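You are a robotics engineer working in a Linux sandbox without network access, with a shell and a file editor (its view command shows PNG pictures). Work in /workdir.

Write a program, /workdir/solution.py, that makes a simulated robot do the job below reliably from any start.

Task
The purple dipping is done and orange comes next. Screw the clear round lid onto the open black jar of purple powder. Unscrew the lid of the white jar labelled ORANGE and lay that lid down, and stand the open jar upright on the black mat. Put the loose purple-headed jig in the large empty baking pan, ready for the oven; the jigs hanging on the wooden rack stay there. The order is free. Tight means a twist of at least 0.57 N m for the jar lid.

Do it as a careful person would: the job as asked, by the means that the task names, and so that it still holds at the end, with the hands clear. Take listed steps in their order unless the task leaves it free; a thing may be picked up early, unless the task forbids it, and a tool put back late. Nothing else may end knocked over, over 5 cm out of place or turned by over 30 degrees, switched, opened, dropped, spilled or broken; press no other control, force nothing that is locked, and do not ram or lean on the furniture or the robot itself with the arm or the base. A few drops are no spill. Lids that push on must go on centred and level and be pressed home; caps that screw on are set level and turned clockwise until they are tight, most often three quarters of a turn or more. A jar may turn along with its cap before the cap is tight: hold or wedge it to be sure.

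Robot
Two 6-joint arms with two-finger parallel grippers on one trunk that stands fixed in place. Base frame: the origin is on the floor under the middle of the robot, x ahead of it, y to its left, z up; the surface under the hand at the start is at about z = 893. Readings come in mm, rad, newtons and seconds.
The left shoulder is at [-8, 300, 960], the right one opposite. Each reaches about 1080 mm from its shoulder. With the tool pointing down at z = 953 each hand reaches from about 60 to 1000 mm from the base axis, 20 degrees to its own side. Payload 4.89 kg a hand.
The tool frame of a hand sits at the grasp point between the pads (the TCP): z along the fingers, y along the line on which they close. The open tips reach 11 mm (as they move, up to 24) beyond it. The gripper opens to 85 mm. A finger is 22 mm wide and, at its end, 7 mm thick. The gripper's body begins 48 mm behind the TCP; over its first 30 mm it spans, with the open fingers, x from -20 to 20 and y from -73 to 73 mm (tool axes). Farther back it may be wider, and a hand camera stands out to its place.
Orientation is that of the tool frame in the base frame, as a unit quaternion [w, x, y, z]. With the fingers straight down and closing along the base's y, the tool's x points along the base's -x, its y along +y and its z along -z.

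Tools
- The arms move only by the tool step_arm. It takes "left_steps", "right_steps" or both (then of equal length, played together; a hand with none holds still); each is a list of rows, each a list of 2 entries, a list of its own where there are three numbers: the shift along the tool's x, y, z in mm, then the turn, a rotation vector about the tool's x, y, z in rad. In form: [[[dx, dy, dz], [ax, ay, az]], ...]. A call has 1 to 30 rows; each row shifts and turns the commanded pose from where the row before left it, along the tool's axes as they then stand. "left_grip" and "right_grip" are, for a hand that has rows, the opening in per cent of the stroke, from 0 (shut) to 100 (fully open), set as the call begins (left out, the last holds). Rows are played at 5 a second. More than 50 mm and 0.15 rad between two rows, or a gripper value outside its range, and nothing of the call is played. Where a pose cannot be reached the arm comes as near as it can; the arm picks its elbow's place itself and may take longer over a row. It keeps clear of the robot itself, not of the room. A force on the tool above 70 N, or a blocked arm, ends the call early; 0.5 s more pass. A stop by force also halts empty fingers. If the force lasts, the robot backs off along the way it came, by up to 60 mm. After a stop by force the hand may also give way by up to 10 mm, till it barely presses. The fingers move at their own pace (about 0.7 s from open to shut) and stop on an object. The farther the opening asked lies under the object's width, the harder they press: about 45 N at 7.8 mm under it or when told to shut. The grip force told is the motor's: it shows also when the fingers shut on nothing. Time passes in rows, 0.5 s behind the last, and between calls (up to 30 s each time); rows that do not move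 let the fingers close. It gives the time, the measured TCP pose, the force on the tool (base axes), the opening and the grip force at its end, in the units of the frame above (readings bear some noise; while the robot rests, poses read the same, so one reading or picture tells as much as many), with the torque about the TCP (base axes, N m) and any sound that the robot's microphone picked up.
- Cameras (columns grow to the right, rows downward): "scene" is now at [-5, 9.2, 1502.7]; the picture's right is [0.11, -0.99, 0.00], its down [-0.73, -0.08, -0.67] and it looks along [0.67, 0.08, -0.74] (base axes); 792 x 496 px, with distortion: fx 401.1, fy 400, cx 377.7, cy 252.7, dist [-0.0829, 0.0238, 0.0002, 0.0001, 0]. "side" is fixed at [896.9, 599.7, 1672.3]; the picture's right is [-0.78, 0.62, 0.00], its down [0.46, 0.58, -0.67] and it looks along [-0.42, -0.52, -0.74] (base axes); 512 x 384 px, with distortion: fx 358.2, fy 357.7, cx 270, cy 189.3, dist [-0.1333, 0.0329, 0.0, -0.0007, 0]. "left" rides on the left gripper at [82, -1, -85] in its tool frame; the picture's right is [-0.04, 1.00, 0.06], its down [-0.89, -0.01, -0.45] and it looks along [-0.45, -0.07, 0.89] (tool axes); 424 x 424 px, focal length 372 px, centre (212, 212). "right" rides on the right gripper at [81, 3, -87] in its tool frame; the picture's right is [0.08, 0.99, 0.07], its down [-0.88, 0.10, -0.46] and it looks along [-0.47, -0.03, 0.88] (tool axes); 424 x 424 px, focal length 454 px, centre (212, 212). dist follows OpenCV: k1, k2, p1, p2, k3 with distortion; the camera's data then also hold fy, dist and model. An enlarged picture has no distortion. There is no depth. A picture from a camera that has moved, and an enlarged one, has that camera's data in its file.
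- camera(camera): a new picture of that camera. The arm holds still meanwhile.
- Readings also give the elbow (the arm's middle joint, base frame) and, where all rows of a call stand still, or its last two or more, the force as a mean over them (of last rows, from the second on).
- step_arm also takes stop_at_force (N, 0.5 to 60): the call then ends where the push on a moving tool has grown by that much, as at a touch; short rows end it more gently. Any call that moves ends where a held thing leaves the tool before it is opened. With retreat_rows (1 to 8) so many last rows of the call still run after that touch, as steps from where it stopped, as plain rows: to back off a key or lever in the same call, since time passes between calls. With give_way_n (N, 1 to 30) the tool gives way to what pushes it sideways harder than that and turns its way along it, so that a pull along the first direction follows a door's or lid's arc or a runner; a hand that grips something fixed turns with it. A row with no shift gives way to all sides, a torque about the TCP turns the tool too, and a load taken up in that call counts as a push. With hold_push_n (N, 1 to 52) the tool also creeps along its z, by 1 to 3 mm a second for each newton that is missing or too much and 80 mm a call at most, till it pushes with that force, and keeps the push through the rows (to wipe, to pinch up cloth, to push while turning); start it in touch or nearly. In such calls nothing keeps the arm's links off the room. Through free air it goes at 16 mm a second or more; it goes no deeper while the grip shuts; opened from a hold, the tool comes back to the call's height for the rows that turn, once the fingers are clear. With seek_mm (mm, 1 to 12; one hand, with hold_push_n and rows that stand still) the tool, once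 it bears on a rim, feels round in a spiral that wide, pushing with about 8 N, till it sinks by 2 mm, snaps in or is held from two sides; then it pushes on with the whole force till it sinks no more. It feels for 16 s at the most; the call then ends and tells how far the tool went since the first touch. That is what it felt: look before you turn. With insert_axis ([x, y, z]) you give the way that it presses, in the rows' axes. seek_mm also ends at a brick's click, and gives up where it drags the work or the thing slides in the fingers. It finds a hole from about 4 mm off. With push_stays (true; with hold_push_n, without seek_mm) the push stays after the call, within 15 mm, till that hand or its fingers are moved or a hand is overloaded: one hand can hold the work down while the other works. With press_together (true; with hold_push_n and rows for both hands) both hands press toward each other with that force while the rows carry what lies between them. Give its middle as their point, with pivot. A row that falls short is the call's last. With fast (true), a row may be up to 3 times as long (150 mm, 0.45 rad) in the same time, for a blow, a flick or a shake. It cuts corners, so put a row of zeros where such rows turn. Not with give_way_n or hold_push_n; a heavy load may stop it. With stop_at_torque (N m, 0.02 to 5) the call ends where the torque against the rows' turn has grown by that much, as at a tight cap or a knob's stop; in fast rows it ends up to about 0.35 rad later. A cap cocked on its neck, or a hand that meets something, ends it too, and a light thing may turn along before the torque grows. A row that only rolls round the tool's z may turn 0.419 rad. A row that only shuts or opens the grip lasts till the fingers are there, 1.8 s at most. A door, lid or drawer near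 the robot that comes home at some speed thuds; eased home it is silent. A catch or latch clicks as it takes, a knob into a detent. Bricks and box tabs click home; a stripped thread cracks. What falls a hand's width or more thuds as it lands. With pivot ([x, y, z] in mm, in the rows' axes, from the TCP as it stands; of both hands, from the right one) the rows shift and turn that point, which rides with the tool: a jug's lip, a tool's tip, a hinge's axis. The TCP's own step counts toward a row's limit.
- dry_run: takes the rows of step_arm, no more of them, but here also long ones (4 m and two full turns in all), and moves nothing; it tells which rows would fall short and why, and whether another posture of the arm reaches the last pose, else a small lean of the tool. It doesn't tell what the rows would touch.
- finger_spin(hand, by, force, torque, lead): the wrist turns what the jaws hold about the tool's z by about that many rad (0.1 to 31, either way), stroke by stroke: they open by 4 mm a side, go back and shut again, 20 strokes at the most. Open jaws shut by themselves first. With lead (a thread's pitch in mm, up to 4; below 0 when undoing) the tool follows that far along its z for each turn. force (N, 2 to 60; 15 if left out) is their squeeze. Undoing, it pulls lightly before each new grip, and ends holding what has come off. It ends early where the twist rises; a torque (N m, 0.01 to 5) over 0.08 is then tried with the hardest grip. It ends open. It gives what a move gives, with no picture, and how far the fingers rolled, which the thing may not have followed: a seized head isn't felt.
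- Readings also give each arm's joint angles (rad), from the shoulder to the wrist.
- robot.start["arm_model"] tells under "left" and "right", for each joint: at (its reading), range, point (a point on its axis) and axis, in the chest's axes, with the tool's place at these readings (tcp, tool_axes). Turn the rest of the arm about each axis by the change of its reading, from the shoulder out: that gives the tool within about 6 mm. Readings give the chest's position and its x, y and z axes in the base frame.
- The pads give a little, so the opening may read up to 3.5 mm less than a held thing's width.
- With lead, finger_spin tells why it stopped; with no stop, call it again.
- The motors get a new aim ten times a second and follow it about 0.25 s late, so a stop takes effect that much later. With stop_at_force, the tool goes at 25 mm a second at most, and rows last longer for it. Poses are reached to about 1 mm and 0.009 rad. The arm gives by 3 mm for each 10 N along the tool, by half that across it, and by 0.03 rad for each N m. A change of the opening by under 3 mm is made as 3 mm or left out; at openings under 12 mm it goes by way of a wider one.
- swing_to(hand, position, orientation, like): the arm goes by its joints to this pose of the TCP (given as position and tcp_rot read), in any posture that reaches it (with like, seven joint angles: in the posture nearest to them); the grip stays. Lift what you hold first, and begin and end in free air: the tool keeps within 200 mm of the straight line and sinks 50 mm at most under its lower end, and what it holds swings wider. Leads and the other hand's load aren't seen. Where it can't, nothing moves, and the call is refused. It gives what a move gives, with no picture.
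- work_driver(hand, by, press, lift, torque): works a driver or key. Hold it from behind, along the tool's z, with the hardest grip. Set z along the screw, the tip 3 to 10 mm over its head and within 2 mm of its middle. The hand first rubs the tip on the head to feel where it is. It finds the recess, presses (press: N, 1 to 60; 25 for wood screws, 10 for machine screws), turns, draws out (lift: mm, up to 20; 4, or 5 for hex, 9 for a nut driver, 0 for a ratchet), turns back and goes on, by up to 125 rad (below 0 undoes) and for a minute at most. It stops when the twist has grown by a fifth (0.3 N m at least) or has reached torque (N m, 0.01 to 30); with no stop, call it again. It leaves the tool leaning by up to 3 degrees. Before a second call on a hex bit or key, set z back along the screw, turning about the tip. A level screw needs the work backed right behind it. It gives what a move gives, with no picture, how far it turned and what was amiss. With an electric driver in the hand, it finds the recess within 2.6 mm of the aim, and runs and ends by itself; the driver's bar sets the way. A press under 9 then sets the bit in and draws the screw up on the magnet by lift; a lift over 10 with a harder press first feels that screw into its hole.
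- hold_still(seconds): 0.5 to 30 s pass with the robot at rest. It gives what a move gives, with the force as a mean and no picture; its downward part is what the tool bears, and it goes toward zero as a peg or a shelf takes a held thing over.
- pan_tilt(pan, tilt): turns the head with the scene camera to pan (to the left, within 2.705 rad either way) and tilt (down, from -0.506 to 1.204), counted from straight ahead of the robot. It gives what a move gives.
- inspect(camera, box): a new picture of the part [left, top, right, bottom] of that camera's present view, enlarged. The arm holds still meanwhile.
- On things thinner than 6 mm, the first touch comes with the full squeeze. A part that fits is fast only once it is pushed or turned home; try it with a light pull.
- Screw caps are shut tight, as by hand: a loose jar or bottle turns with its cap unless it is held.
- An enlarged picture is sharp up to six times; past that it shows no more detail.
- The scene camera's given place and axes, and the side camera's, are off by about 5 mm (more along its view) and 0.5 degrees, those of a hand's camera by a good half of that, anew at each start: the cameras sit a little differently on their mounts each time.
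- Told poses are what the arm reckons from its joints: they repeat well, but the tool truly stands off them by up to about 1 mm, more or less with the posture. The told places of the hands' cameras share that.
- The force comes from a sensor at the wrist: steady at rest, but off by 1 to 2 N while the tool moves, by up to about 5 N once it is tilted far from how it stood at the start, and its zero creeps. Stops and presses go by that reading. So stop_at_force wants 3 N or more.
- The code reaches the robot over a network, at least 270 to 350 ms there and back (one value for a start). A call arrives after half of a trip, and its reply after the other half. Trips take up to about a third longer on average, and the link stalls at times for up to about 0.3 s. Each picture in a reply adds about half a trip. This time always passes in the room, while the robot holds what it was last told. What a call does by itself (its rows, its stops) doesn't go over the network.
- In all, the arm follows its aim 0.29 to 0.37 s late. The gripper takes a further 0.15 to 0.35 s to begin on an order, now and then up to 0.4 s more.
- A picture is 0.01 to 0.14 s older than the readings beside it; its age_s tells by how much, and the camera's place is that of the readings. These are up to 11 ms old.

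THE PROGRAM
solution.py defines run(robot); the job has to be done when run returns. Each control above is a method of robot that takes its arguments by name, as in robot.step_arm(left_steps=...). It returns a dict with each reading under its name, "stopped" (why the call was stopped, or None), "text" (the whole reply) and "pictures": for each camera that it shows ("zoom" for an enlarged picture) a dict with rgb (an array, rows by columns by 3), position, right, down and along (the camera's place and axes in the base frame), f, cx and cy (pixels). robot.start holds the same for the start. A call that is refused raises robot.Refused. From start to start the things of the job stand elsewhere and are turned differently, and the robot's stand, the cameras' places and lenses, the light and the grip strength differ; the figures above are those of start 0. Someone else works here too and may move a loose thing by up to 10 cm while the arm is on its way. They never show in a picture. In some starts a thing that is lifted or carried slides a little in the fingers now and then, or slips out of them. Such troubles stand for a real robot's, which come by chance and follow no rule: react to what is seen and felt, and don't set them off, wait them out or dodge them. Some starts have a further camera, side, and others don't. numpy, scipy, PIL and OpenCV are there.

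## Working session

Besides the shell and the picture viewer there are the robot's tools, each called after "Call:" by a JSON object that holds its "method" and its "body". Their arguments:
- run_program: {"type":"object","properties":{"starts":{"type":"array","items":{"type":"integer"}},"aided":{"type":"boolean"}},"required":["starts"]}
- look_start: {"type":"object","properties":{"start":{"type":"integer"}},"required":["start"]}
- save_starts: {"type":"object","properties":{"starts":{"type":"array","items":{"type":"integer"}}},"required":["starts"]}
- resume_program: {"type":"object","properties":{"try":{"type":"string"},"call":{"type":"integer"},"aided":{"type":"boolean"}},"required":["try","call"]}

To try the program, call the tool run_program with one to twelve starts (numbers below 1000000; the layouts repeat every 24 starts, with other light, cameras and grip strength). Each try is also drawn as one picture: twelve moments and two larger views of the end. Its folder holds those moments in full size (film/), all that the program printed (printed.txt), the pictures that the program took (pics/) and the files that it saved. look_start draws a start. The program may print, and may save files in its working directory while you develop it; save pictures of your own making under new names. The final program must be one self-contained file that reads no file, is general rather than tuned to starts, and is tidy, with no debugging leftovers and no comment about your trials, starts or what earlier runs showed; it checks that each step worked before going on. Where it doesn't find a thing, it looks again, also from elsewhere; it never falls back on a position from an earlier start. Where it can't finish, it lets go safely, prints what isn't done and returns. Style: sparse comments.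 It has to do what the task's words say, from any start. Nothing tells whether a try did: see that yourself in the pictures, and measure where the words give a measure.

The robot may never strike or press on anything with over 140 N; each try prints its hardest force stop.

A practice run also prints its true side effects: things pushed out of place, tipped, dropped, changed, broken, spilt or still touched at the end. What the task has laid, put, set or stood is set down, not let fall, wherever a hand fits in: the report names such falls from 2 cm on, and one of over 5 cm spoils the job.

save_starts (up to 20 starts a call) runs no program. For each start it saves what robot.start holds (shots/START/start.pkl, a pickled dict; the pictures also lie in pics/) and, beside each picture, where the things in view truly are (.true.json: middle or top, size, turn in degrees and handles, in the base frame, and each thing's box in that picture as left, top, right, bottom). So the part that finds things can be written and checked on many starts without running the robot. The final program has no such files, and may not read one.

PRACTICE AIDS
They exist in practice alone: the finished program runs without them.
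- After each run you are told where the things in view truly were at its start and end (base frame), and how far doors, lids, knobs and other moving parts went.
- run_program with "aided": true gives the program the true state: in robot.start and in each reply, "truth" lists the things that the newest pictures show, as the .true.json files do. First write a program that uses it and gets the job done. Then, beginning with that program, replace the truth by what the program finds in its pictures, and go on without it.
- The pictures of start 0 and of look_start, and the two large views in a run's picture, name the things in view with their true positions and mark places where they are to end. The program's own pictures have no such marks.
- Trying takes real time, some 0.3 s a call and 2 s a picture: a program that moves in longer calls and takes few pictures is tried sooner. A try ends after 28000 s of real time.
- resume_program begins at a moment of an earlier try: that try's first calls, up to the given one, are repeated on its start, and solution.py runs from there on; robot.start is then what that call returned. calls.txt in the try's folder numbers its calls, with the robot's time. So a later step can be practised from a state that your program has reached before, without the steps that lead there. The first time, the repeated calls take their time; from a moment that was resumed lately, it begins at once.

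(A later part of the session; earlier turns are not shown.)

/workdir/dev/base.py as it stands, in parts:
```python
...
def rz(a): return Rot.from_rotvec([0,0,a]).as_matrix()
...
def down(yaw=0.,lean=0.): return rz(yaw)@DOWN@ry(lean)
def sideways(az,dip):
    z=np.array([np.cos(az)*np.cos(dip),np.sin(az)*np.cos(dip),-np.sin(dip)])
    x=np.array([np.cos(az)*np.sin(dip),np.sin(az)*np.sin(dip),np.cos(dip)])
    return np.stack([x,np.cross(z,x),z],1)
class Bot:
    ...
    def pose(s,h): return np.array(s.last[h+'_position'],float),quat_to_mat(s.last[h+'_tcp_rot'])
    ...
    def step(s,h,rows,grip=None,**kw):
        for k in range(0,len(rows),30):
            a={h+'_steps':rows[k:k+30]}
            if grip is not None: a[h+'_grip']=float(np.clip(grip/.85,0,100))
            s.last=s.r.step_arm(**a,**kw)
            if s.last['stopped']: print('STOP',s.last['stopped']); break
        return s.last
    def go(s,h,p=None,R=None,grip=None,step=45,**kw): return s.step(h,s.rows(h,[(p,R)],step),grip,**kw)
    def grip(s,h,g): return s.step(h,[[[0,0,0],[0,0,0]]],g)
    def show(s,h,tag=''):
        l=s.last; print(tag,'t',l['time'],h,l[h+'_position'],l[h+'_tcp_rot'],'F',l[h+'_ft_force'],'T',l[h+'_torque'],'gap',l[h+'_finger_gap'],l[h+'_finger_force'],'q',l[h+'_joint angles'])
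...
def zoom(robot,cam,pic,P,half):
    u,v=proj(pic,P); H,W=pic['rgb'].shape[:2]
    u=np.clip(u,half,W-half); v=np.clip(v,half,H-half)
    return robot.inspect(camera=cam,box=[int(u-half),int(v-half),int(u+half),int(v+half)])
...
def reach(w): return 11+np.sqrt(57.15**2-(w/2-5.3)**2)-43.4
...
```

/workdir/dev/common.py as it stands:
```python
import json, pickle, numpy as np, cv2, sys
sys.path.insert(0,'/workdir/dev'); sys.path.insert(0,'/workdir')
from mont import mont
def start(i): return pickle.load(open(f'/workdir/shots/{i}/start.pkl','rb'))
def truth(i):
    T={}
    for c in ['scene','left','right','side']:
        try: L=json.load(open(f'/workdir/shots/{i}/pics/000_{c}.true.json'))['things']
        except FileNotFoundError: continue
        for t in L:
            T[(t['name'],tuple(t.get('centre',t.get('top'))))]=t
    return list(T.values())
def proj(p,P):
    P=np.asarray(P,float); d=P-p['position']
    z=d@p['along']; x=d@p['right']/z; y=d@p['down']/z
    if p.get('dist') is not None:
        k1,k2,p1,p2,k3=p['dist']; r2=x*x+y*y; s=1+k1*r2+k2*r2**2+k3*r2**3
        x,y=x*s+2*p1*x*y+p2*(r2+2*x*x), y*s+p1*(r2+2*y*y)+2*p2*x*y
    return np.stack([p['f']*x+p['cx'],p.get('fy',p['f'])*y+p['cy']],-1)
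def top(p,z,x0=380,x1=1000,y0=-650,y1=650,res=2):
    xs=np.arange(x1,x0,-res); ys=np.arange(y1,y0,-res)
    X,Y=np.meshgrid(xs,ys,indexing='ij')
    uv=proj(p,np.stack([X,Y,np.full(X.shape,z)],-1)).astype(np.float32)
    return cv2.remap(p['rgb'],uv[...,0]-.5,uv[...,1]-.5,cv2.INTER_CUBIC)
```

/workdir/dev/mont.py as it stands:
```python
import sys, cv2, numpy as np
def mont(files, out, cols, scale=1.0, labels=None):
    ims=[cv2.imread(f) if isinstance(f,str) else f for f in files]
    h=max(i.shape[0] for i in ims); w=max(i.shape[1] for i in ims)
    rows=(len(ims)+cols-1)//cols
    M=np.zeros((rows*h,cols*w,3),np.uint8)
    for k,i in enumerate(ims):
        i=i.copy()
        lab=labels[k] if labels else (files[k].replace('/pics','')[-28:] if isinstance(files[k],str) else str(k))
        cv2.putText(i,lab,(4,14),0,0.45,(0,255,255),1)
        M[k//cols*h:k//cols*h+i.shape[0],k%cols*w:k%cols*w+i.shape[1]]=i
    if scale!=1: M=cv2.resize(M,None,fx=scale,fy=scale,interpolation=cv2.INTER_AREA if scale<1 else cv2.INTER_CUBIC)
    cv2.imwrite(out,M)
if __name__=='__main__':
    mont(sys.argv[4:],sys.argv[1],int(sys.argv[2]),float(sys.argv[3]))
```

Call:
{"method": "run_program", "body": {"starts": [0], "aided": true}}

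```text
start 0: the program ran to its end; ended at 109 s after 68 calls; force stops 0; side effects: jar purple is still touched; picture: runs/004_start0/film.png
truly, at the start (base frame, mm): powder paint jar middle [523.0, -172.0, 930.0], turned 94.0 degrees; powder paint jar middle [591.0, -389.0, 928.0], turned -175.0 degrees; black bench mat top [616.0, -109.0, 895.0], turned 178.0 degrees; freshly painted jig middle [704.0, -356.0, 898.0], turned 179.0 degrees; baking pan middle [562.0, 284.0, 901.0], turned 6.0 degrees; jar lid middle [591.0, -389.0, 960.0], turned -175.0 degrees; jar lid middle [505.0, -41.0, 901.0], turned 178.0 degrees; tweezers leg middle [518.0, -316.0, 900.0], turned to -0.0 degrees (shut 0.0, open 4.0); long tweezers middle [529.0, -310.0, 900.0], turned -11.0 degrees; spare masking pin middle [547.0, -278.0, 897.0], turned -99.0 degrees; spare masking pin middle [538.0, -237.0, 897.0], turned -96.0 degrees; spare masking pin middle [520.0, -125.0, 897.0], turned -75.0 degrees; ball jig middle [610.0, -80.0, 899.0], turned -138.0 degrees; ball jig middle [644.0, -78.0, 899.0], turned -176.0 degrees; bench mat middle [616.0, -110.0, 894.0], turned 178.0 degrees; foam-lined jig box lid middle [708.0, -60.0, 918.0], turned to -0.0 degrees (shut 0.0, open 150.0)
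truly, at the end (base frame, mm): powder paint jar middle [522.0, -179.0, 931.0], turned 82.0 degrees; powder paint jar middle [591.0, -389.0, 928.0], turned -175.0 degrees; black bench mat top [616.0, -109.0, 895.0], turned 178.0 degrees; freshly painted jig middle [704.0, -356.0, 898.0], turned 179.0 degrees; baking pan middle [570.0, 266.0, 901.0], turned 4.0 degrees; jar lid middle [523.0, -178.0, 963.0], turned -134.0 degrees; spare masking pin middle [520.0, -125.0, 897.0], turned -75.0 degrees; spare masking pin middle [538.0, -237.0, 897.0], turned -96.0 degrees; bench mat middle [616.0, -110.0, 894.0], turned 178.0 degrees; ball jig middle [610.0, -80.0, 899.0], turned -138.0 degrees; spare masking pin middle [547.0, -278.0, 897.0], turned -99.0 degrees; long tweezers middle [529.0, -310.0, 900.0], turned -11.0 degrees; tweezers leg middle [518.0, -316.0, 900.0], turned to -0.0 degrees (shut 0.0, open 4.0); foam-lined jig box lid middle [708.0, -60.0, 918.0], turned to -0.0 degrees (shut 0.0, open 150.0); hard foam pad middle [708.0, -55.0, 905.0], turned 178.0 degrees; foam-lined jig box middle [708.0, -36.0, 904.0], turned 178.0 degrees
truly, parts that move: tweezers leg turns from 0 (shut) to 4 (open) degrees: -0 at the start, -0 to -0 on the way, -0 at the end; foam-lined jig box lid turns from 0 (shut) to 150 (open) degrees: -0 at the start, -0 to -0 on the way, -0 at the end; flat parts box lid turns from 0 (shut) to 150 (open) degrees: -0 at the start, -0 to -0 on the way, -0 at the end
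0] {}
  open t 91.2 [ 524.7 -172.   973.6] yaw 49.7 F [0.4, 0.8, 0.6] T [-0.11, 0.08, 0.0] gap 76.4 0.0 Tl -0.47
   >> the left forearm leant on something, up to 4 N
   >> hardest press of base, trunk or arm so far: 72 N
   >> stops so far: 1
  regrip t 95.2 [ 523.9 -172.3  971.3] yaw 109.6 F [2.4, 0.6, 2.5] T [-0.05, -0.06, 0.02] gap 65.3 44.5 Tl -0.56
   >> hardest press of base, trunk or arm so far: 72 N
   >> stops so far: 1
turn t 97.3 [ 524.7 -172.1  971. ] yaw 50.1 F [2.1, 0.4, 6.7] T [-0.03, -0.15, 0.06] gap 65.3 44.5 Tl -0.6
   >> hardest press of base, trunk or arm so far: 72 N
   >> stops so far: 1
   truth powder paint jar [524.0, -173.0, 930.0] 94.0 0 [895.0, 966.0] {}
   truth powder paint jar [591.0, -389.0, 928.0] -175.0 0 [893.0, 963.0] {}
   truth jar lid [524.0, -173.0, 963.0] -122.0 0 [957.0, 969.0] {}
  open t 99.8 [ 524.8 -172.   971. ] yaw 50.1 F [-0.4, 0.6, 0.5] T [-0.09, -0.03, 0.02] gap 76.0 0.1 Tl -0.49
   >> hardest press of base, trunk or arm so far: 72 N
   >> stops so far: 1
  regrip t 103.8 [ 524.4 -172.5  970.7] yaw 109.5 F [0.9, -0.1, 4.9] T [-0.04, -0.25, 0.0] gap 65.3 44.5 Tl -0.57
   >> the left forearm leant on something, up to 11 N
   >> hardest press of base, trunk or arm so far: 72 N
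   >> stops so far: 1
STOP stopped in row 4 (right hand): the torque grew by the amount asked; the commanded pose is now the measured one
turn t 105.2 [ 523.5 -175.3  970.8] yaw 97.0 F [-1.2, -6.7, 1.0] T [-0.22, -0.04, -0.02] gap 65.3 44.5 Tl -0.53
   >> hardest press of base, trunk or arm so far: 72 N
   >> stops so far: 1
   >> stopped in row 4 (right hand): the torque grew by the amount asked; the commanded pose is now the measured one
   truth powder paint jar [523.0, -176.0, 931.0] 82.0 1 [895.0, 966.0] {}
   truth powder paint jar [591.0, -389.0, 928.0] -175.0 0 [893.0, 963.0] {}
   truth jar lid [523.0, -176.0, 963.0] -133.0 1 [957.0, 969.0] {}
  rest t 107.1 [ 523.6 -175.2  970.7] yaw 97.4 F [-1.7, -6.0, 1.6] T [-0.2, -0.11, -0.03] gap 65.3 44.8 Tl -0.52
   >> hardest press of base, trunk or arm so far: 72 N
   >> stops so far: 1
  open t 108.7 [ 523.3 -173.1  970.7] yaw 97.4 F [-0.4, 0.2, 0.8] T [-0.04, -0.06, 0.01] gap 80.9 0.0 Tl -0.43
   >> hardest press of base, trunk or arm so far: 72 N
   >> stops so far: 1
   truth powder paint jar [522.0, -179.0, 931.0] 82.0 1 [895.0, 966.0] {}
   truth powder paint jar [591.0, -389.0, 928.0] -175.0 0 [893.0, 963.0] {}
   truth jar lid [523.0, -178.0, 963.0] -134.0 1 [957.0, 969.0] {}
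```

```bash
cd /workdir; d=$(ls -d runs/* | tail -1); cat $d/printed.txt | grep -v "591.0, -389"; python3 dev/mont.py view/a.png 2 0.9 $d/pics/*zoom.png
```

```text
STOP stopped in row 9 (right hand): the force on the tool changed by as much as was asked; the commanded pose now lies on the row's line, as far along as the tool got
touch 85 exp 906.0 t 11.4 [560.4  40.6 906.1] yaw 80.0 F [0.1, 0.4, 0.9] T [-0.05, -0.01, 0.0] gap 85.2 0.1 Tl 0.01
   >> stopped in row 9 (right hand): the force on the tool changed by as much as was asked; the commanded pose now lies on the row's line, as far along as the tool got
  rest t 12.7 [560.4  40.6 906.1] yaw 80.0 F [0.1, 0.4, 1.0] T [-0.07, 0.01, 0.03] gap 85.2 0.3 Tl 0.01
  up25 t 13.9 [560.4  40.2 930.8] yaw 80.0 F [-0.2, 0.9, -0.4] T [-0.13, -0.04, 0.0] gap 85.2 0.1 Tl 0.02
STOP stopped in row 9 (right hand): the force on the tool changed by as much as was asked; the commanded pose now lies on the row's line, as far along as the tool got
touch 66 exp 912.6 t 19.5 [560.4  40.3 912.4] yaw 80.0 F [-1.0, 0.3, 1.6] T [0.0, -0.12, 0.02] gap 66.4 0.0 Tl 0.02
   >> stopped in row 9 (right hand): the force on the tool changed by as much as was asked; the commanded pose now lies on the row's line, as far along as the tool got
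  rest t 20.9 [560.4  40.3 912.4] yaw 80.2 F [-1.0, 0.1, 1.2] T [0.0, -0.14, 0.02] gap 66.4 0.2 Tl 0.02
  up25 t 22.1 [560.2  40.2 937.1] yaw 80.2 F [-0.7, -0.1, -0.2] T [0.0, -0.1, -0.01] gap 66.4 0.0 Tl 0.01
STOP stopped in row 9 (right hand): the force on the tool changed by as much as was asked; the commanded pose now lies on the row's line, as far along as the tool got
touch 30 exp 918.9 t 27.8 [560.2  40.1 918.8] yaw 80.2 F [-0.8, 0.7, 0.8] T [-0.07, -0.11, -0.02] gap 30.4 0.0 Tl 0.01
   >> stopped in row 9 (right hand): the force on the tool changed by as much as was asked; the commanded pose now lies on the row's line, as far along as the tool got
  rest t 29.2 [560.2  40.1 918.8] yaw 80.2 F [-0.7, 0.8, 0.5] T [-0.11, -0.09, -0.01] gap 30.4 0.1 Tl 0.02
  up25 t 30.3 [560.   39.9 943.5] yaw 80.2 F [-0.9, -0.2, -0.3] T [0.02, -0.14, 0.01] gap 30.4 0.2 Tl 0.01
STOP stopped in row 9 (right hand): the force on the tool changed by as much as was asked; the commanded pose now lies on the row's line, as far along as the tool got
touch 0 exp 919.5 t 36.0 [560.1  40.1 919.1] yaw 80.2 F [0.1, 0.0, 1.5] T [0.0, 0.01, 0.03] gap 0.0 35.0 Tl 0.01
   >> stopped in row 9 (right hand): the force on the tool changed by as much as was asked; the commanded pose now lies on the row's line, as far along as the tool got
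  rest t 37.5 [560.1  40.1 919.1] yaw 80.2 F [-0.2, 0.2, 0.9] T [-0.02, -0.03, 0.03] gap 0.0 35.5 Tl 0.01
  up25 t 38.6 [560.1  40.  944.3] yaw 80.2 F [-0.2, 0.7, -0.1] T [-0.1, 0.0, -0.01] gap 0.0 33.7 Tl 0.01
at lid t 41.6 [504.9 -41.  914.2] yaw 109.6 F [-0.3, 0.6, 0.4] T [-0.07, -0.04, 0.01] gap 85.2 0.1 Tl 0.01
gripped t 44.0 [504.9 -41.1 914.4] yaw 109.6 F [0.0, 0.3, 0.6] T [-0.05, 0.01, 0.02] gap 65.7 44.4 Tl 0.01
lifted t 45.4 [ 504.8  -41.3 1000. ] yaw 109.6 F [-0.3, 0.9, -0.6] T [-0.13, -0.03, -0.02] gap 65.7 44.8 Tl 0.01
   truth powder paint jar [523.0, -172.0, 930.0] 94.0 0 [895.0, 965.0] {}
   truth jar lid [505.0, -41.0, 987.0] 178.0 0 [981.0, 993.0] {}
over t 47.4 [ 523.3 -172.4 1019.7] yaw 109.6 F [-0.9, 0.4, 0.4] T [-0.07, -0.13, 0.02] gap 65.7 44.9 Tl 0.0
STOP stopped in row 5 (left hand): the arm was blocked (forearm on something outside); the commanded pose is now the measured one
left t 53.4 [ 529.4 -147.2  939.5] yaw 76.7 F [2.4, -4.6, 1.8] T [0.42, 0.11, -0.48] gap 85.2 0.1 Tl -0.48
   >> the left forearm leant on something, up to 74 N
   >> hardest press of base, trunk or arm so far: 72 N
   >> stops so far: 1
   >> stopped in row 5 (left hand): the arm was blocked (forearm on something outside); the commanded pose is now the measured one
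left grip t 55.8 [ 529.3 -147.2  940.4] yaw 76.9 F [2.8, -6.0, 8.8] T [0.19, -0.09, -0.46] gap 55.2 44.4 Tl -0.46
   >> the left forearm leant on something, up to 24 N
   >> hardest press of base, trunk or arm so far: 72 N
   >> stops so far: 1
   truth powder paint jar [525.0, -173.0, 930.0] 94.0 0 [895.0, 965.0] {}
   truth jar lid [523.0, -172.0, 1006.0] 178.0 0 [1001.0, 1012.0] {}
near t 57.4 [ 523.1 -172.6  988.4] yaw 109.6 F [-0.5, 0.4, 0.5] T [-0.05, -0.05, 0.01] gap 65.7 44.6 Tl -0.48
   >> hardest press of base, trunk or arm so far: 72 N
   >> stops so far: 1
STOP stopped in row 7 (right hand): the force on the tool changed by as much as was asked; the commanded pose now lies on the row's line, as far along as the tool got
seat t 59.6 [ 523.6 -172.3  984.3] yaw 109.6 F [-0.5, 1.3, 0.6] T [-0.17, -0.06, 0.01] gap 65.7 44.1 Tl -0.49
   >> the left forearm leant on something, up to 5 N
   >> hardest press of base, trunk or arm so far: 72 N
   >> stops so far: 1
   >> stopped in row 7 (right hand): the force on the tool changed by as much as was asked; the commanded pose now lies on the row's line, as far along as the tool got
   truth powder paint jar [525.0, -173.0, 930.0] 94.0 0 [895.0, 965.0] {}
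   truth jar lid [523.0, -172.0, 971.0] 178.0 0 [965.0, 977.0] {}
turn t 62.7 [ 523.8 -172.4  978.1] yaw 49.4 F [-0.2, 0.2, 4.0] T [-0.11, -0.26, 0.03] gap 65.7 44.7 Tl -0.55
   >> the left forearm leant on something, up to 5 N
   >> hardest press of base, trunk or arm so far: 72 N
   >> stops so far: 1
   truth powder paint jar [525.0, -173.0, 930.0] 94.0 0 [895.0, 966.0] {}
   truth jar lid [524.0, -173.0, 965.0] 118.0 0 [959.0, 971.0] {}
  open t 65.3 [ 523.  -172.4  977.2] yaw 49.5 F [-0.3, 0.5, 0.7] T [-0.07, -0.05, 0.01] gap 76.4 0.0 Tl -0.57
   >> hardest press of base, trunk or arm so far: 72 N
   >> stops so far: 1
  regrip t 69.3 [ 524.  -172.1  978.1] yaw 109.4 F [2.4, 0.8, 2.1] T [-0.04, -0.27, 0.0] gap 65.3 44.6 Tl -0.64
   >> hardest press of base, trunk or arm so far: 72 N
   >> stops so far: 1
turn t 71.5 [ 524.3 -172.3  977.5] yaw 49.5 F [1.2, 0.9, 4.5] T [-0.08, -0.31, -0.01] gap 65.3 45.0 Tl -0.68
   >> hardest press of base, trunk or arm so far: 72 N
   >> stops so far: 1
   truth powder paint jar [524.0, -173.0, 930.0] 94.0 0 [895.0, 966.0] {}
   truth jar lid [524.0, -173.0, 964.0] 58.0 0 [958.0, 970.0] {}
  open t 74.0 [ 524.5 -172.2  977.6] yaw 49.5 F [-1.0, 0.7, -0.3] T [-0.12, -0.15, -0.02] gap 76.4 0.0 Tl -0.55
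   >> hardest press of base, trunk or arm so far: 72 N
   >> stops so far: 1
  regrip t 78.0 [ 523.9 -172.2  976.6] yaw 109.6 F [3.4, 0.6, 2.3] T [0.0, -0.07, 0.01] gap 65.3 44.8 Tl -0.6
   >> the left forearm leant on something, up to 16 N
   >> hardest press of base, trunk or arm so far: 72 N
   >> stops so far: 1
turn t 80.2 [ 524.5 -172.4  975.9] yaw 49.9 F [1.7, 0.7, 5.5] T [-0.05, -0.31, 0.03] gap 65.3 45.0 Tl -0.54
   >> the left forearm leant on something, up to 5 N
   >> hardest press of base, trunk or arm so far: 72 N
   >> stops so far: 1
   truth powder paint jar [524.0, -173.0, 930.0] 94.0 0 [895.0, 966.0] {}
   truth jar lid [524.0, -173.0, 964.0] -2.0 0 [958.0, 970.0] {}
  open t 82.7 [ 524.7 -172.3  976. ] yaw 49.8 F [-1.1, 0.4, 0.2] T [-0.09, -0.15, 0.01] gap 76.8 0.1 Tl -0.49
   >> hardest press of base, trunk or arm so far: 72 N
   >> stops so far: 1
  regrip t 86.6 [ 523.9 -172.2  973.9] yaw 109.7 F [2.4, 1.2, 2.2] T [-0.11, -0.08, 0.0] gap 65.7 44.3 Tl -0.56
   >> hardest press of base, trunk or arm so far: 72 N
   >> stops so far: 1
turn t 88.8 [ 524.5 -172.   973.5] yaw 49.7 F [2.9, 0.6, 6.9] T [-0.08, 0.04, 0.01] gap 65.7 44.6 Tl -0.54
   >> hardest press of base, trunk or arm so far: 72 N
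   >> stops so far: 1
   truth powder paint jar [524.0, -173.0, 930.0] 94.0 0 [895.0, 966.0] {}
   truth jar lid [524.0, -173.0, 963.0] -62.0 0 [957.0, 970.0] {}
  open t 91.2 [ 524.7 -172.   973.6] yaw 49.7 F [0.4, 0.8, 0.6] T [-0.11, 0.08, 0.0] gap 76.4 0.0 Tl -0.47
   >> the left forearm leant on something, up to 4 N
   >> hardest press of base, trunk or arm so far: 72 N
   >> stops so far: 1
  regrip t 95.2 [ 523.9 -172.3  971.3] yaw 109.6 F [2.4, 0.6, 2.5] T [-0.05, -0.06, 0.02] gap 65.3 44.5 Tl -0.56
   >> hardest press of base, trunk or arm so far: 72 N
   >> stops so far: 1
turn t 97.3 [ 524.7 -172.1  971. ] yaw 50.1 F [2.1, 0.4, 6.7] T [-0.03, -0.15, 0.06] gap 65.3 44.5 Tl -0.6
   >> hardest press of base, trunk or arm so far: 72 N
   >> stops so far: 1
   truth powder paint jar [524.0, -173.0, 930.0] 94.0 0 [895.0, 966.0] {}
   truth jar lid [524.0, -173.0, 963.0] -122.0 0 [957.0, 969.0] {}
  open t 99.8 [ 524.8 -172.   971. ] yaw 50.1 F [-0.4, 0.6, 0.5] T [-0.09, -0.03, 0.02] gap 76.0 0.1 Tl -0.49
   >> hardest press of base, trunk or arm so far: 72 N
   >> stops so far: 1
  regrip t 103.8 [ 524.4 -172.5  970.7] yaw 109.5 F [0.9, -0.1, 4.9] T [-0.04, -0.25, 0.0] gap 65.3 44.5 Tl -0.57
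   >> the left forearm leant on something, up to 11 N
   >> hardest press of base, trunk or arm so far: 72 N
   >> stops so far: 1
STOP stopped in row 4 (right hand): the torque grew by the amount asked; the commanded pose is now the measured one
turn t 105.2 [ 523.5 -175.3  970.8] yaw 97.0 F [-1.2, -6.7, 1.0] T [-0.22, -0.04, -0.02] gap 65.3 44.5 Tl -0.53
   >> hardest press of base, trunk or arm so far: 72 N
   >> stops so far: 1
   >> stopped in row 4 (right hand): the torque grew by the amount asked; the commanded pose is now the measured one
   truth powder paint jar [523.0, -176.0, 931.0] 82.0 1 [895.0, 966.0] {}
   truth jar lid [523.0, -176.0, 963.0] -133.0 1 [957.0, 969.0] {}
  rest t 107.1 [ 523.6 -175.2  970.7] yaw 97.4 F [-1.7, -6.0, 1.6] T [-0.2, -0.11, -0.03] gap 65.3 44.8 Tl -0.52
   >> hardest press of base, trunk or arm so far: 72 N
   >> stops so far: 1
  open t 108.7 [ 523.3 -173.1  970.7] yaw 97.4 F [-0.4, 0.2, 0.8] T [-0.04, -0.06, 0.01] gap 80.9 0.0 Tl -0.43
   >> hardest press of base, trunk or arm so far: 72 N
   >> stops so far: 1
   truth powder paint jar [522.0, -179.0, 931.0] 82.0 1 [895.0, 966.0] {}
   truth jar lid [523.0, -178.0, 963.0] -134.0 1 [957.0, 969.0] {}
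```

View /workdir/view/a.png

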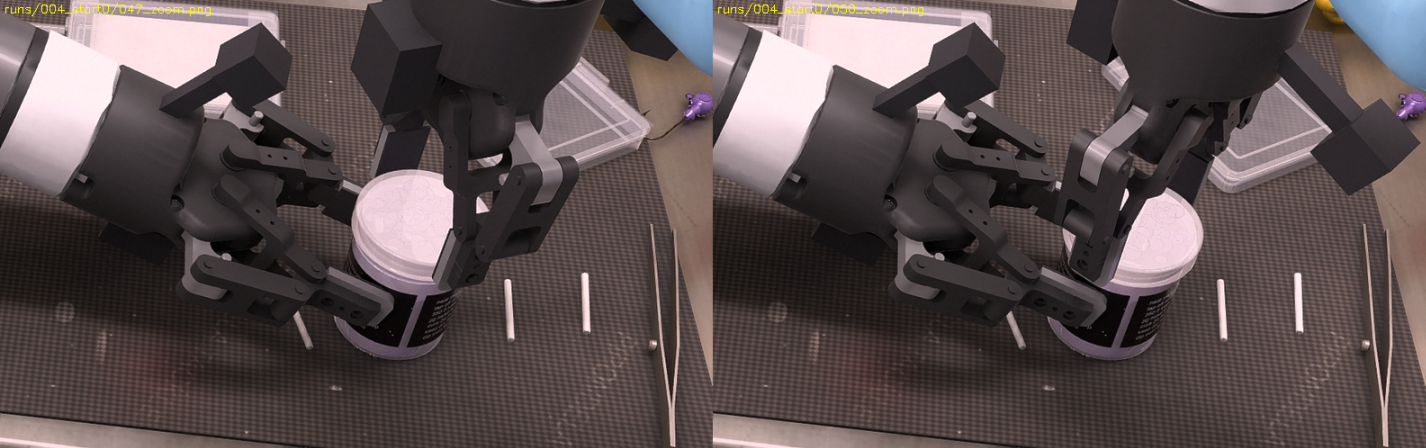

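```bash
cd /workdir; cat > dev/kin.py <<'E'
import numpy as np
from scipy.spatial.transform import Rotation as Rot
def about(axis,a):
    x,y,z=axis; K=np.array([[0,-z,y],[z,0,-x],[-y,x,0.]])
    return np.eye(3)+np.sin(a)*K+(1-np.cos(a))*K@K
class Chain:
    def __init__(s,start,h):
        m=start['arm_model'][h]; A=np.array(start['chest axes']).T; c=np.array(start['chest position'])
        s.at=np.array(m['at']); s.range=np.array(m['range']); s.point=np.array(m['point'])@A.T+c; s.axis=np.array(m['axis'])@A.T
        s.tcp=A@m['tcp']+c; s.R=A@np.array(m['tool_axes']).T
    def fk(s,q):
        R=np.eye(3); t=np.zeros(3); P=[];A=[]
        for p,a,d in zip(s.point,s.axis,np.array(q)-s.at):
            P.append(R@p+t); A.append(R@a)
            Q=about(a,d); t=t+R@(p-Q@p); R=R@Q
        return R@s.tcp+t,R@s.R,np.array(P),np.array(A)
    def ik(s,p,R,q):
        q=np.array(q,float)
        for _ in range(60):
            t,Q,P,A=s.fk(q)
            e=np.r_[(p-t)/300,Rot.from_matrix(R@Q.T).as_rotvec()]
            if np.abs(e).max()<1e-3: return q
            J=np.c_[np.cross(A,t-P)/300,A].T
            d=J.T@np.linalg.solve(J@J.T+1e-3*np.eye(6),e)
            q=np.clip(q+d*min(1,.3/np.abs(d).max()),s.range[:,0],s.range[:,1])
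        return None
E
python3 - <<'E'
import sys; sys.path.insert(0,'dev')
from common import *; from kin import *; from base import *
np.set_printoptions(precision=2,suppress=True,linewidth=150)
c=Chain(start(0),'left'); rad=np.radians
q0=[0.201, 0.358, 0.0, 1.874, 2.311, 0.316, 1.656]
print(c.fk(q0)[0])
q=c.ik(np.array([529.4,-147.2,939.5]),sideways(rad(-100),rad(18)),q0); print(q,c.fk(q)[2][3:])
for J in ([523,-172,895],[500,-221,878],[620,225,1008],[670,54,952],[598,161,755],[631,-65,851],[519,-113,1025]):
    print(J)
    for az in (-60,-75,-90,-100,-110,-120,-135,-150):
        q=c.ik(np.array(J)+[0,0,30],sideways(rad(az),rad(22)),q0)
        if q is None: print('  ',az,None); continue
        P=c.fk(q)[2]; print('  ',az,q,'w1',(P[4]-[0,0,J[2]]).round(),'w3',(P[6]-[0,0,J[2]]).round())
E
```

```text
[ 539.79  -49.39 1050.49]
[0.37 0.72 0.   1.79 3.05 0.37 2.14] [[ 319.01  312.33 1279.45]
 [ 534.9   228.99  963.08]
 [ 489.21  110.54  963.12]
 [ 552.88  -14.18  983.3 ]]
[523, -172, 895]
   -60 [0.59 0.75 0.   1.91 3.81 1.15 2.96] w1 [448. 151.  29.] w3 [457. -58.  83.]
   -75 [0.5  0.75 0.   1.87 3.67 0.84 2.77] w1 [482. 180.  34.] w3 [489. -45.  83.]
   -90 [0.44 0.75 0.   1.8  3.37 0.58 2.47] w1 [515. 197.  48.] w3 [523. -40.  83.]
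   -100 [0.42 0.74 0.   1.75 3.03 0.45 2.16] w1 [535. 200.  69.] w3 [546. -42.  83.]
   -110 [0.41 0.71 0.   1.67 2.53 0.39 1.73] w1 [560. 195. 106.] w3 [568. -48.  83.]
   -120 [0.41 0.72 0.   1.51 1.96 0.4  1.28] w1 [598. 177. 147.] w3 [589. -58.  83.]
   -135 [0.43 0.83 0.   1.17 1.3  0.52 0.79] w1 [666. 134. 186.] w3 [616. -79.  83.]
   -150 [0.46 1.02 0.   0.78 0.86 0.68 0.52] w1 [721.  80. 201.] w3 [ 637. -106.   83.]
[500, -221, 878]
   -60 [0.69 0.82 0.   1.82 3.81 1.24 3.  ] w1 [439.  96.  29.] w3 [ 434. -107.   83.]
   -75 [0.6  0.82 0.   1.79 3.7  0.92 2.83] w1 [475. 127.  32.] w3 [466. -94.  83.]
   -90 [0.53 0.83 0.   1.73 3.46 0.65 2.58] w1 [511. 144.  42.] w3 [500. -89.  83.]
   -100 [0.51 0.82 0.   1.68 3.18 0.5  2.32] w1 [533. 149.  58.] w3 [523. -91.  83.]
   -110 [0.49 0.8  0.   1.62 2.75 0.41 1.94] w1 [554. 146.  87.] w3 [545. -97.  83.]
   -120 [0.49 0.78 0.   1.5  2.2  0.39 1.48] w1 [584. 132. 129.] w3 [ 566. -107.   83.]
   -135 [0.5  0.87 0.   1.17 1.44 0.47 0.91] w1 [648.  89. 177.] w3 [ 593. -128.   83.]
   -150 [0.53 1.06 0.   0.75 0.92 0.63 0.58] w1 [704.  33. 198.] w3 [ 614. -155.   83.]
[620, 225, 1008]
   -60 [-0.3   0.2   0.    2.23  2.92  0.44  2.11] w1 [386. 514.  73.] w3 [554. 339.  83.]
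   -75 [-0.31  0.17  0.    2.05  2.09  0.39  1.43] w1 [428. 532. 133.] w3 [586. 352.  83.]
   -90 [-0.29  0.28  0.    1.78  1.43  0.48  0.89] w1 [505. 547. 179.] w3 [620. 357.  83.]
   -100 [-0.27  0.37  0.    1.6   1.16  0.58  0.67] w1 [559. 550. 193.] w3 [643. 355.  83.]
   -110 [-0.24  0.47  0.    1.43  0.97  0.69  0.51] w1 [610. 545. 201.] w3 [665. 349.  83.]
   -120 [-0.2   0.57  0.    1.27  0.82  0.8   0.4 ] w1 [656. 533. 206.] w3 [686. 339.  83.]
   -135 [-0.14  0.71  0.    1.03  0.64  0.98  0.28] w1 [717. 503. 210.] w3 [713. 318.  83.]
   -150 [-0.07  0.83  0.    0.8   0.49  1.15  0.18] w1 [765. 461. 212.] w3 [734. 291.  83.]
[670, 54, 952]
   -60 [0.07 0.58 0.   1.97 3.5  0.7  2.64] w1 [509. 379.  39.] w3 [604. 168.  83.]
   -75 [0.03 0.56 0.   1.9  3.07 0.48 2.24] w1 [534. 400.  63.] w3 [636. 181.  83.]
   -90 [0.01 0.53 0.   1.75 2.32 0.38 1.6 ] w1 [572. 407. 118.] w3 [670. 186.  83.]
   -100 [0.02 0.56 0.   1.57 1.77 0.41 1.17] w1 [618. 404. 157.] w3 [693. 184.  83.]
   -110 [0.03 0.65 0.   1.36 1.35 0.49 0.85] w1 [672. 394. 182.] w3 [715. 178.  83.]
   -120 [0.05 0.76 0.   1.13 1.04 0.6  0.63] w1 [722. 379. 195.] w3 [736. 168.  83.]
   -135 [0.09 0.94 0.   0.77 0.7  0.77 0.43] w1 [787. 344. 205.] w3 [763. 147.  83.]
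   -150 [0.15 1.22 0.   0.22 0.34 0.96 0.29] w1 [837. 299. 210.] w3 [784. 120.  83.]
[598, 161, 755]
   -60 [-0.17  0.97  0.    2.22  3.9   0.52  2.36] w1 [390. 468.  55.] w3 [532. 275.  83.]
   -75 [-0.19  0.83  0.    2.18  3.18  0.39  1.75] w1 [419. 483. 104.] w3 [564. 288.  83.]
   -90 [-0.19  0.72  0.    2.03  2.32  0.42  1.1 ] w1 [485. 493. 162.] w3 [598. 293.  83.]
   -100 [-0.17  0.73  0.    1.87  1.91  0.51  0.81] w1 [540. 494. 185.] w3 [621. 291.  83.]
   -110 [-0.14  0.78  0.    1.71  1.63  0.61  0.61] w1 [592. 488. 197.] w3 [643. 285.  83.]
   -120 [-0.11  0.84  0.    1.55  1.42  0.72  0.47] w1 [640. 476. 203.] w3 [664. 275.  83.]
   -135 [-0.05  0.93  0.    1.33  1.19  0.9   0.33] w1 [703. 444. 208.] w3 [691. 254.  83.]
   -150 [0.02 1.03 0.   1.12 1.02 1.07 0.22] w1 [752. 401. 211.] w3 [712. 227.  83.]
[631, -65, 851]
   -60 [0.32 0.85 0.   1.87 3.79 0.9  2.82] w1 [513. 265.  33.] w3 [565.  49.  83.]
   -75 [0.25 0.85 0.   1.82 3.54 0.63 2.55] w1 [542. 291.  43.] w3 [597.  62.  83.]
   -90 [0.21 0.81 0.   1.75 3.04 0.44 2.09] w1 [571. 302.  74.] w3 [631.  67.  83.]
   -100 [0.21 0.78 0.   1.66 2.52 0.39 1.65] w1 [598. 301. 113.] w3 [654.  65.  83.]
   -110 [0.21 0.78 0.   1.5  1.95 0.41 1.21] w1 [642. 290. 153.] w3 [676.  59.  83.]
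   -120 [0.22 0.85 0.   1.29 1.5  0.48 0.88] w1 [692. 271. 180.] w3 [697.  49.  83.]
   -135 [0.25 1.01 0.   0.93 1.03 0.65 0.57] w1 [761. 232. 199.] w3 [724.  28.  83.]
   -150 [0.3  1.23 0.   0.46 0.65 0.83 0.38] w1 [813. 184. 207.] w3 [745.   1.  83.]
[519, -113, 1025]
   -60 [0.49 0.4  0.   2.03 3.55 1.06 2.91] w1 [429. 214.  30.] w3 [453.   1.  83.]
   -75 [0.4  0.41 0.   1.98 3.38 0.75 2.69] w1 [460. 242.  37.] w3 [485.  14.  83.]
   -90 [0.35 0.42 0.   1.9  3.02 0.51 2.34] w1 [490. 257.  56.] w3 [519.  19.  83.]
   -100 [0.33 0.41 0.   1.82 2.6  0.41 1.97] w1 [510. 258.  85.] w3 [542.  17.  83.]
   -110 [0.33 0.42 0.   1.68 2.04 0.38 1.51] w1 [542. 250. 126.] w3 [564.  11.  83.]
   -120 [0.33 0.48 0.   1.48 1.52 0.43 1.09] w1 [587. 231. 163.] w3 [585.   1.  83.]
   -135 [0.36 0.65 0.   1.13 0.98 0.57 0.69] w1 [657. 189. 192.] w3 [612. -20.  83.]
   -150 [0.4  0.85 0.   0.76 0.62 0.74 0.46] w1 [711. 138. 204.] w3 [633. -47.  83.]
```

```bash
cd /workdir; cat > dev/e3.py <<'E'
def run(robot):
    b=Bot(robot); rad=np.radians
    cam=robot.start['pictures']['scene']['position']
    out=[]
    b.go('left',[520,150,1150],down(rad(80)))
    p=np.array([520,0,1180.]); z=np.array([0,-1,0.]); c=p-z*80; v=(cam-c); v-=z*(v@z); v/=np.linalg.norm(v)
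    z=np.array([-.25,-1,-.4]); z/=np.linalg.norm(z);  c=p-z*80; v=(cam-c); v/=np.linalg.norm(v); z-=v*(v@z); z/=np.linalg.norm(z)
    R=np.stack([np.cross(v,z),v,z],1)
    for Q,g in ((R,57),(R@rz(np.pi/2),85)):
        b.go('left',p,Q,grip=g); b.show('left')
        pic=robot.camera(camera='scene')['pictures']['scene']
        zz=zoom(robot,'scene',pic,c-z*20,90)
        out.append((b.pose('left'),zz['pictures']['zoom']))
    pickle.dump(out,open('grip.pkl','wb'))
E
cat dev/base.py dev/e3.py > solution.py
```

```text
(no output)
```

Call:
{"method": "run_program", "body": {"starts": [0]}}

```text
start 0: the program ran to its end; ended at 12 s after 7 calls; force stops 0; side effects: none; picture: runs/005_start0/film.png
truly, at the start (base frame, mm): powder paint jar middle [523.0, -172.0, 930.0], turned 94.0 degrees; powder paint jar middle [591.0, -389.0, 928.0], turned -175.0 degrees; black bench mat top [616.0, -109.0, 895.0], turned 178.0 degrees; freshly painted jig middle [704.0, -356.0, 898.0], turned 179.0 degrees; baking pan middle [562.0, 284.0, 901.0], turned 6.0 degrees; jar lid middle [591.0, -389.0, 960.0], turned -175.0 degrees; jar lid middle [505.0, -41.0, 901.0], turned 178.0 degrees; tweezers leg middle [518.0, -316.0, 900.0], turned to -0.0 degrees (shut 0.0, open 4.0); long tweezers middle [529.0, -310.0, 900.0], turned -11.0 degrees; spare masking pin middle [547.0, -278.0, 897.0], turned -99.0 degrees; spare masking pin middle [538.0, -237.0, 897.0], turned -96.0 degrees; spare masking pin middle [520.0, -125.0, 897.0], turned -75.0 degrees; ball jig middle [610.0, -80.0, 899.0], turned -138.0 degrees; ball jig middle [644.0, -78.0, 899.0], turned -176.0 degrees; bench mat middle [616.0, -110.0, 894.0], turned 178.0 degrees; foam-lined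 jig box lid middle [708.0, -60.0, 918.0], turned to -0.0 degrees (shut 0.0, open 150.0)
truly, at the end (base frame, mm): powder paint jar middle [523.0, -172.0, 930.0], turned 94.0 degrees; powder paint jar middle [591.0, -389.0, 928.0], turned -175.0 degrees; black bench mat top [616.0, -109.0, 895.0], turned 178.0 degrees; freshly painted jig middle [704.0, -356.0, 898.0], turned 179.0 degrees; baking pan middle [562.0, 284.0, 901.0], turned 6.0 degrees; jar lid middle [591.0, -389.0, 960.0], turned -175.0 degrees; tweezers leg middle [518.0, -316.0, 900.0], turned to -0.0 degrees (shut 0.0, open 4.0); long tweezers middle [529.0, -310.0, 900.0], turned -11.0 degrees; jar lid middle [505.0, -41.0, 901.0], turned 178.0 degrees; spare masking pin middle [547.0, -278.0, 897.0], turned -99.0 degrees; spare masking pin middle [538.0, -237.0, 897.0], turned -96.0 degrees; spare masking pin middle [520.0, -125.0, 897.0], turned -75.0 degrees; ball jig middle [610.0, -80.0, 899.0], turned -138.0 degrees; ball jig middle [644.0, -78.0, 899.0], turned -176.0 degrees; bench mat middle [616.0, -110.0, 894.0], turned 178.0 degrees; foam-lined jig box lid middle [708.0, -60.0, 918.0], turned to -0.0 degrees (shut 0.0, open 150.0)
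truly, parts that move: tweezers leg turns from 0 (shut) to 4 (open) degrees: -0 at the start, -0 to -0 on the way, -0 at the end; foam-lined jig box lid turns from 0 (shut) to 150 (open) degrees: -0 at the start, -0 to -0 on the way, -0 at the end; flat parts box lid turns from 0 (shut) to 150 (open) degrees: -0 at the start, -0 to -0 on the way, -0 at the end
 t 6.2 left [519.8, 0.5, 1180.8] [0.487, 0.703, -0.463, 0.232] F [2.7, -4.2, 2.0] T [0.48, 0.17, -0.47] gap 57.2 0.1 q [0.134, 0.079, 0.0, 1.752, 1.829, 0.433, 2.11]
 t 10.6 left [519.8, -0.4, 1180.6] [-0.182, -0.173, 0.826, -0.504] F [3.1, -3.8, 1.7] T [0.42, 0.21, -0.51] gap 85.2 0.1 q [0.138, 0.082, 0.0, 1.747, 1.824, 0.44, 0.548]
```

```bash
cd /workdir; d=$(ls -d runs/* | tail -1); python3 - $d <<'E'
import sys; sys.path.insert(0,'dev')
from common import *
out=pickle.load(open(sys.argv[1]+'/grip.pkl','rb')); ims=[]
for k,((p,R),pic) in enumerate(out):
    zs=np.arange(-290,40,1/3.5); xs=np.arange(110,-100,-1/3.5)
    X,Zz=np.meshgrid(xs,zs,indexing='ij')
    P=p+X[...,None]*R[:,k]+Zz[...,None]*R[:,2]
    uv=proj(pic,P).astype(np.float32)
    im=cv2.remap(pic['rgb'],uv[...,0],uv[...,1],cv2.INTER_CUBIC)[...,::-1]
    im=(255*(im/255.)**.6).astype(np.uint8).copy()
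    for x in range(-100,111,20):
        v=int((110-x)*3.5); cv2.line(im,(0,v),(2000,v),(0,200,0),1); cv2.putText(im,str(x),(0,v-2),0,.4,(0,255,255))
    for z in range(-280,41,20):
        u=int((z+290)*3.5); cv2.line(im,(u,0),(u,2000),(0,200,0),1); cv2.putText(im,str(z),(u+1,25),0,.4,(0,255,255))
    ims.append(im)
mont(ims,'view/a.png',1)
E
```

```text
(no output)
```

View /workdir/view/a.png

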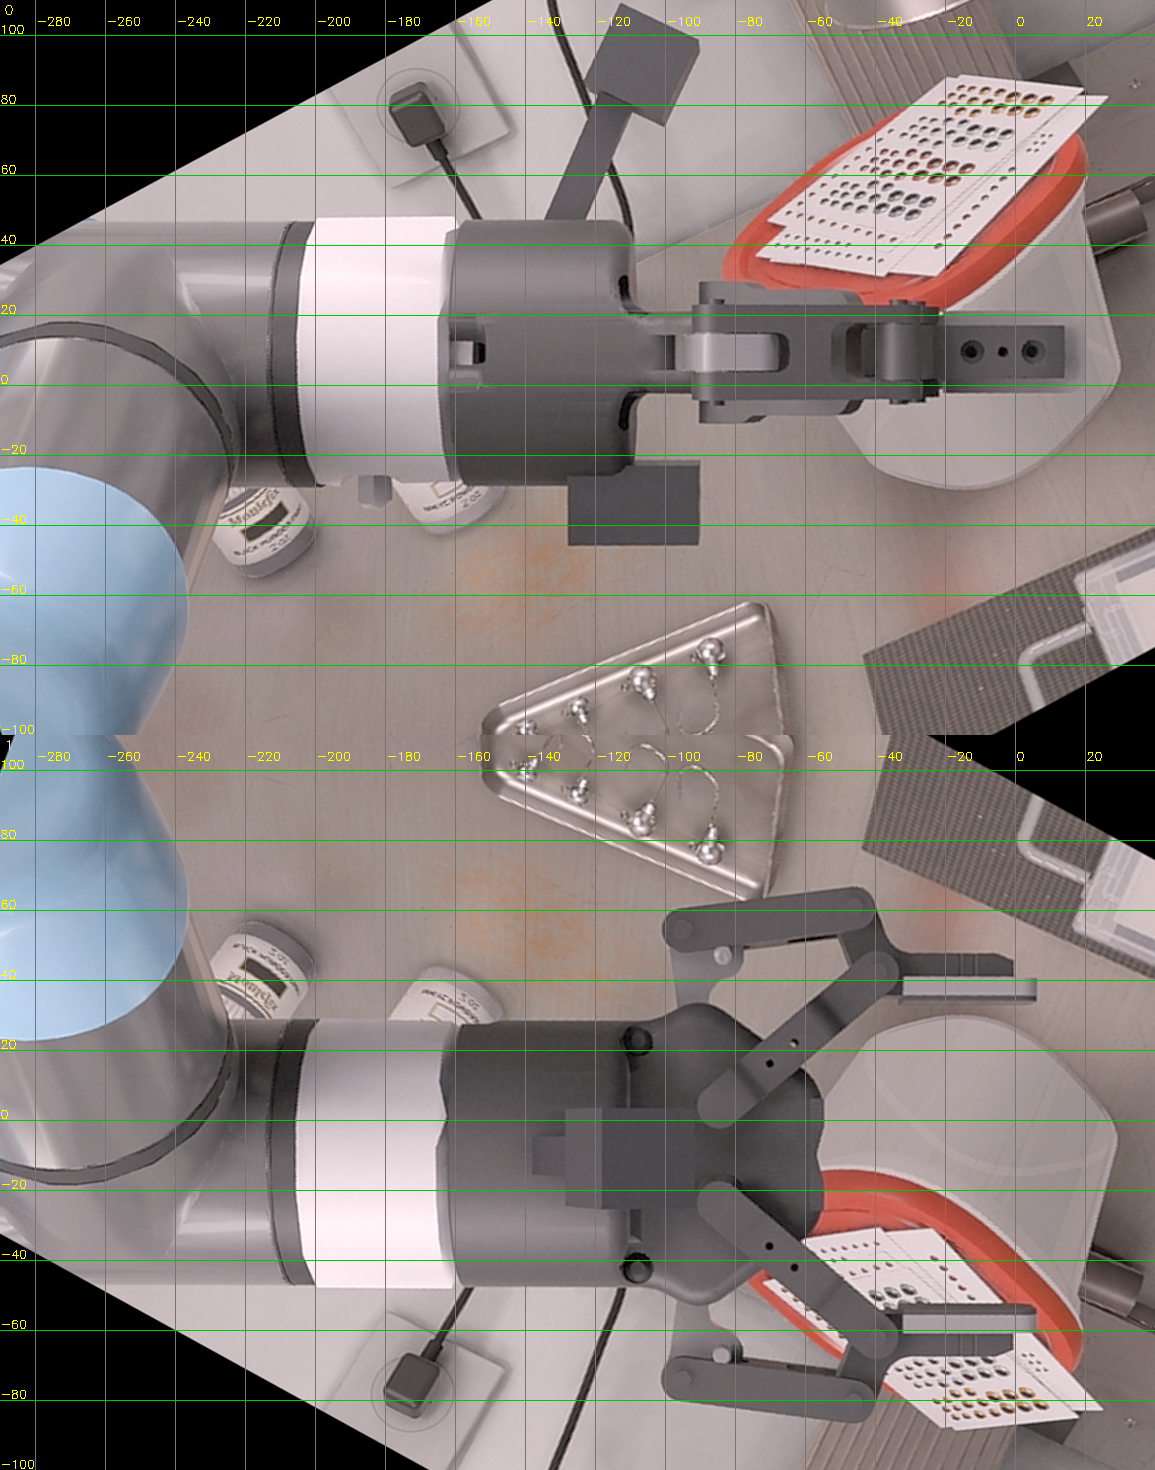

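```bash
cd /workdir; cat >> dev/base.py <<'E'
def extra(r):
    for l in r['text'].split('\n'):
        if not l.startswith(('left_','right_','time','chest','head','left joints','right joints','hardest','stops so','stopped')): print('   >>',l)
def mk(b):
    def sh(tag,h='right'):
        l=b.last; p,R=b.pose(h); print(tag,'t',l['time'],p,'yaw %.1f'%np.degrees(np.arctan2(-R[1,0],-R[0,0])),'F',l[h+'_ft_force'],'Tz',l[h+'_torque'][2],'gap',l[h+'_finger_gap'],l[h+'_finger_force'],'Tl',l['left_torque'][2]); extra(l)
    return sh
rad=np.radians
def tell(robot,cam='scene',names=('powder paint jar','jar lid'),near=None):
    r=robot.camera(camera=cam)
    print('   truth',[(t['name'][:3],t['centre'],t.get('yaw'),t.get('tilt')) for t in r['truth'] if t['name'] in names and (near is None or np.hypot(*(np.array(t['centre'][:2])-near[:2]))<60)])
    return r
E
cat > dev/e4.py <<'E'
def run(robot):
    b=Bot(robot); sh=mk(b)
    b.go('left',[540,250,1100],down(rad(60)))
    b.go('right',[505,-41,1050],down(rad(90)),grip=85)
    b.go('right',[505,-41,895+reach(66)+1.5]); b.grip('right',0)
    b.go('right',[505,-41,1020]); b.go('right',[523,-172,1020]); J=np.array([523,-172,895.])
    az=rad(-135); R=sideways(az,rad(10))
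    b.go('left',[490,-60,1000],R); b.go('left',[490,-60,895+50]);  sh('pre','left')
    b.go('left',[490,-60,895+15],step=1.5,stop_at_force=4); sh('touch (box: 934.6, body: 914.2)','left')
    b.go('left',[540,-60,1000])
    az=rad(-120); R=sideways(az,rad(25)); d=np.array([np.cos(az),np.sin(az),0]); g=J+[0,0,34]-d*9
    b.go('left',g-d*70+[0,0,80],R); b.go('left',g-d*60+[0,0,20]); b.go('left',g,step=15); sh('left',h='left')
    b.grip('left',0); sh('left grip',h='left')
    p=tell(robot,near=J)['pictures']['scene']
    b.go('right',[523,-172,965+reach(66)+6]); sh('near')
    b.go('right',[523,-172,954+reach(66)-2],step=1.5,stop_at_force=5); sh('seat')
    tell(robot,near=J); zoom(robot,'scene',p,[523,-140,980],60)
    for k in range(8):
        b.step('right',[[[0,0,.5/3],[0,0,rad(20)]]]*3,stop_at_torque=0.25); sh('turn'); tell(robot,'left',near=J)
        if b.last['stopped']: break
        b.grip('right',76)
        b.step('right',[[[0,0,0],[0,0,-rad(20)]]]*3); b.grip('right',0); sh('  regrip')
    b.grip('right',76); b.go('right',None,down(rad(85))); b.grip('right',0); sh('  regrip')
    zoom(robot,'scene',p,[523,-140,980],60)
    for k in range(14):
        b.step('right',[[[0,0,0],[0,0,rad(1.5)]],Z,Z]); sh('  inch')
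    tell(robot,'left',near=J)
    for k in range(14):
        b.step('right',[[[0,0,0],[0,0,-rad(1.5)]],Z,Z]); sh('  back')
    tell(robot,'left',near=J)
E
cat dev/base.py dev/e4.py > solution.py
```

```text
(no output)
```

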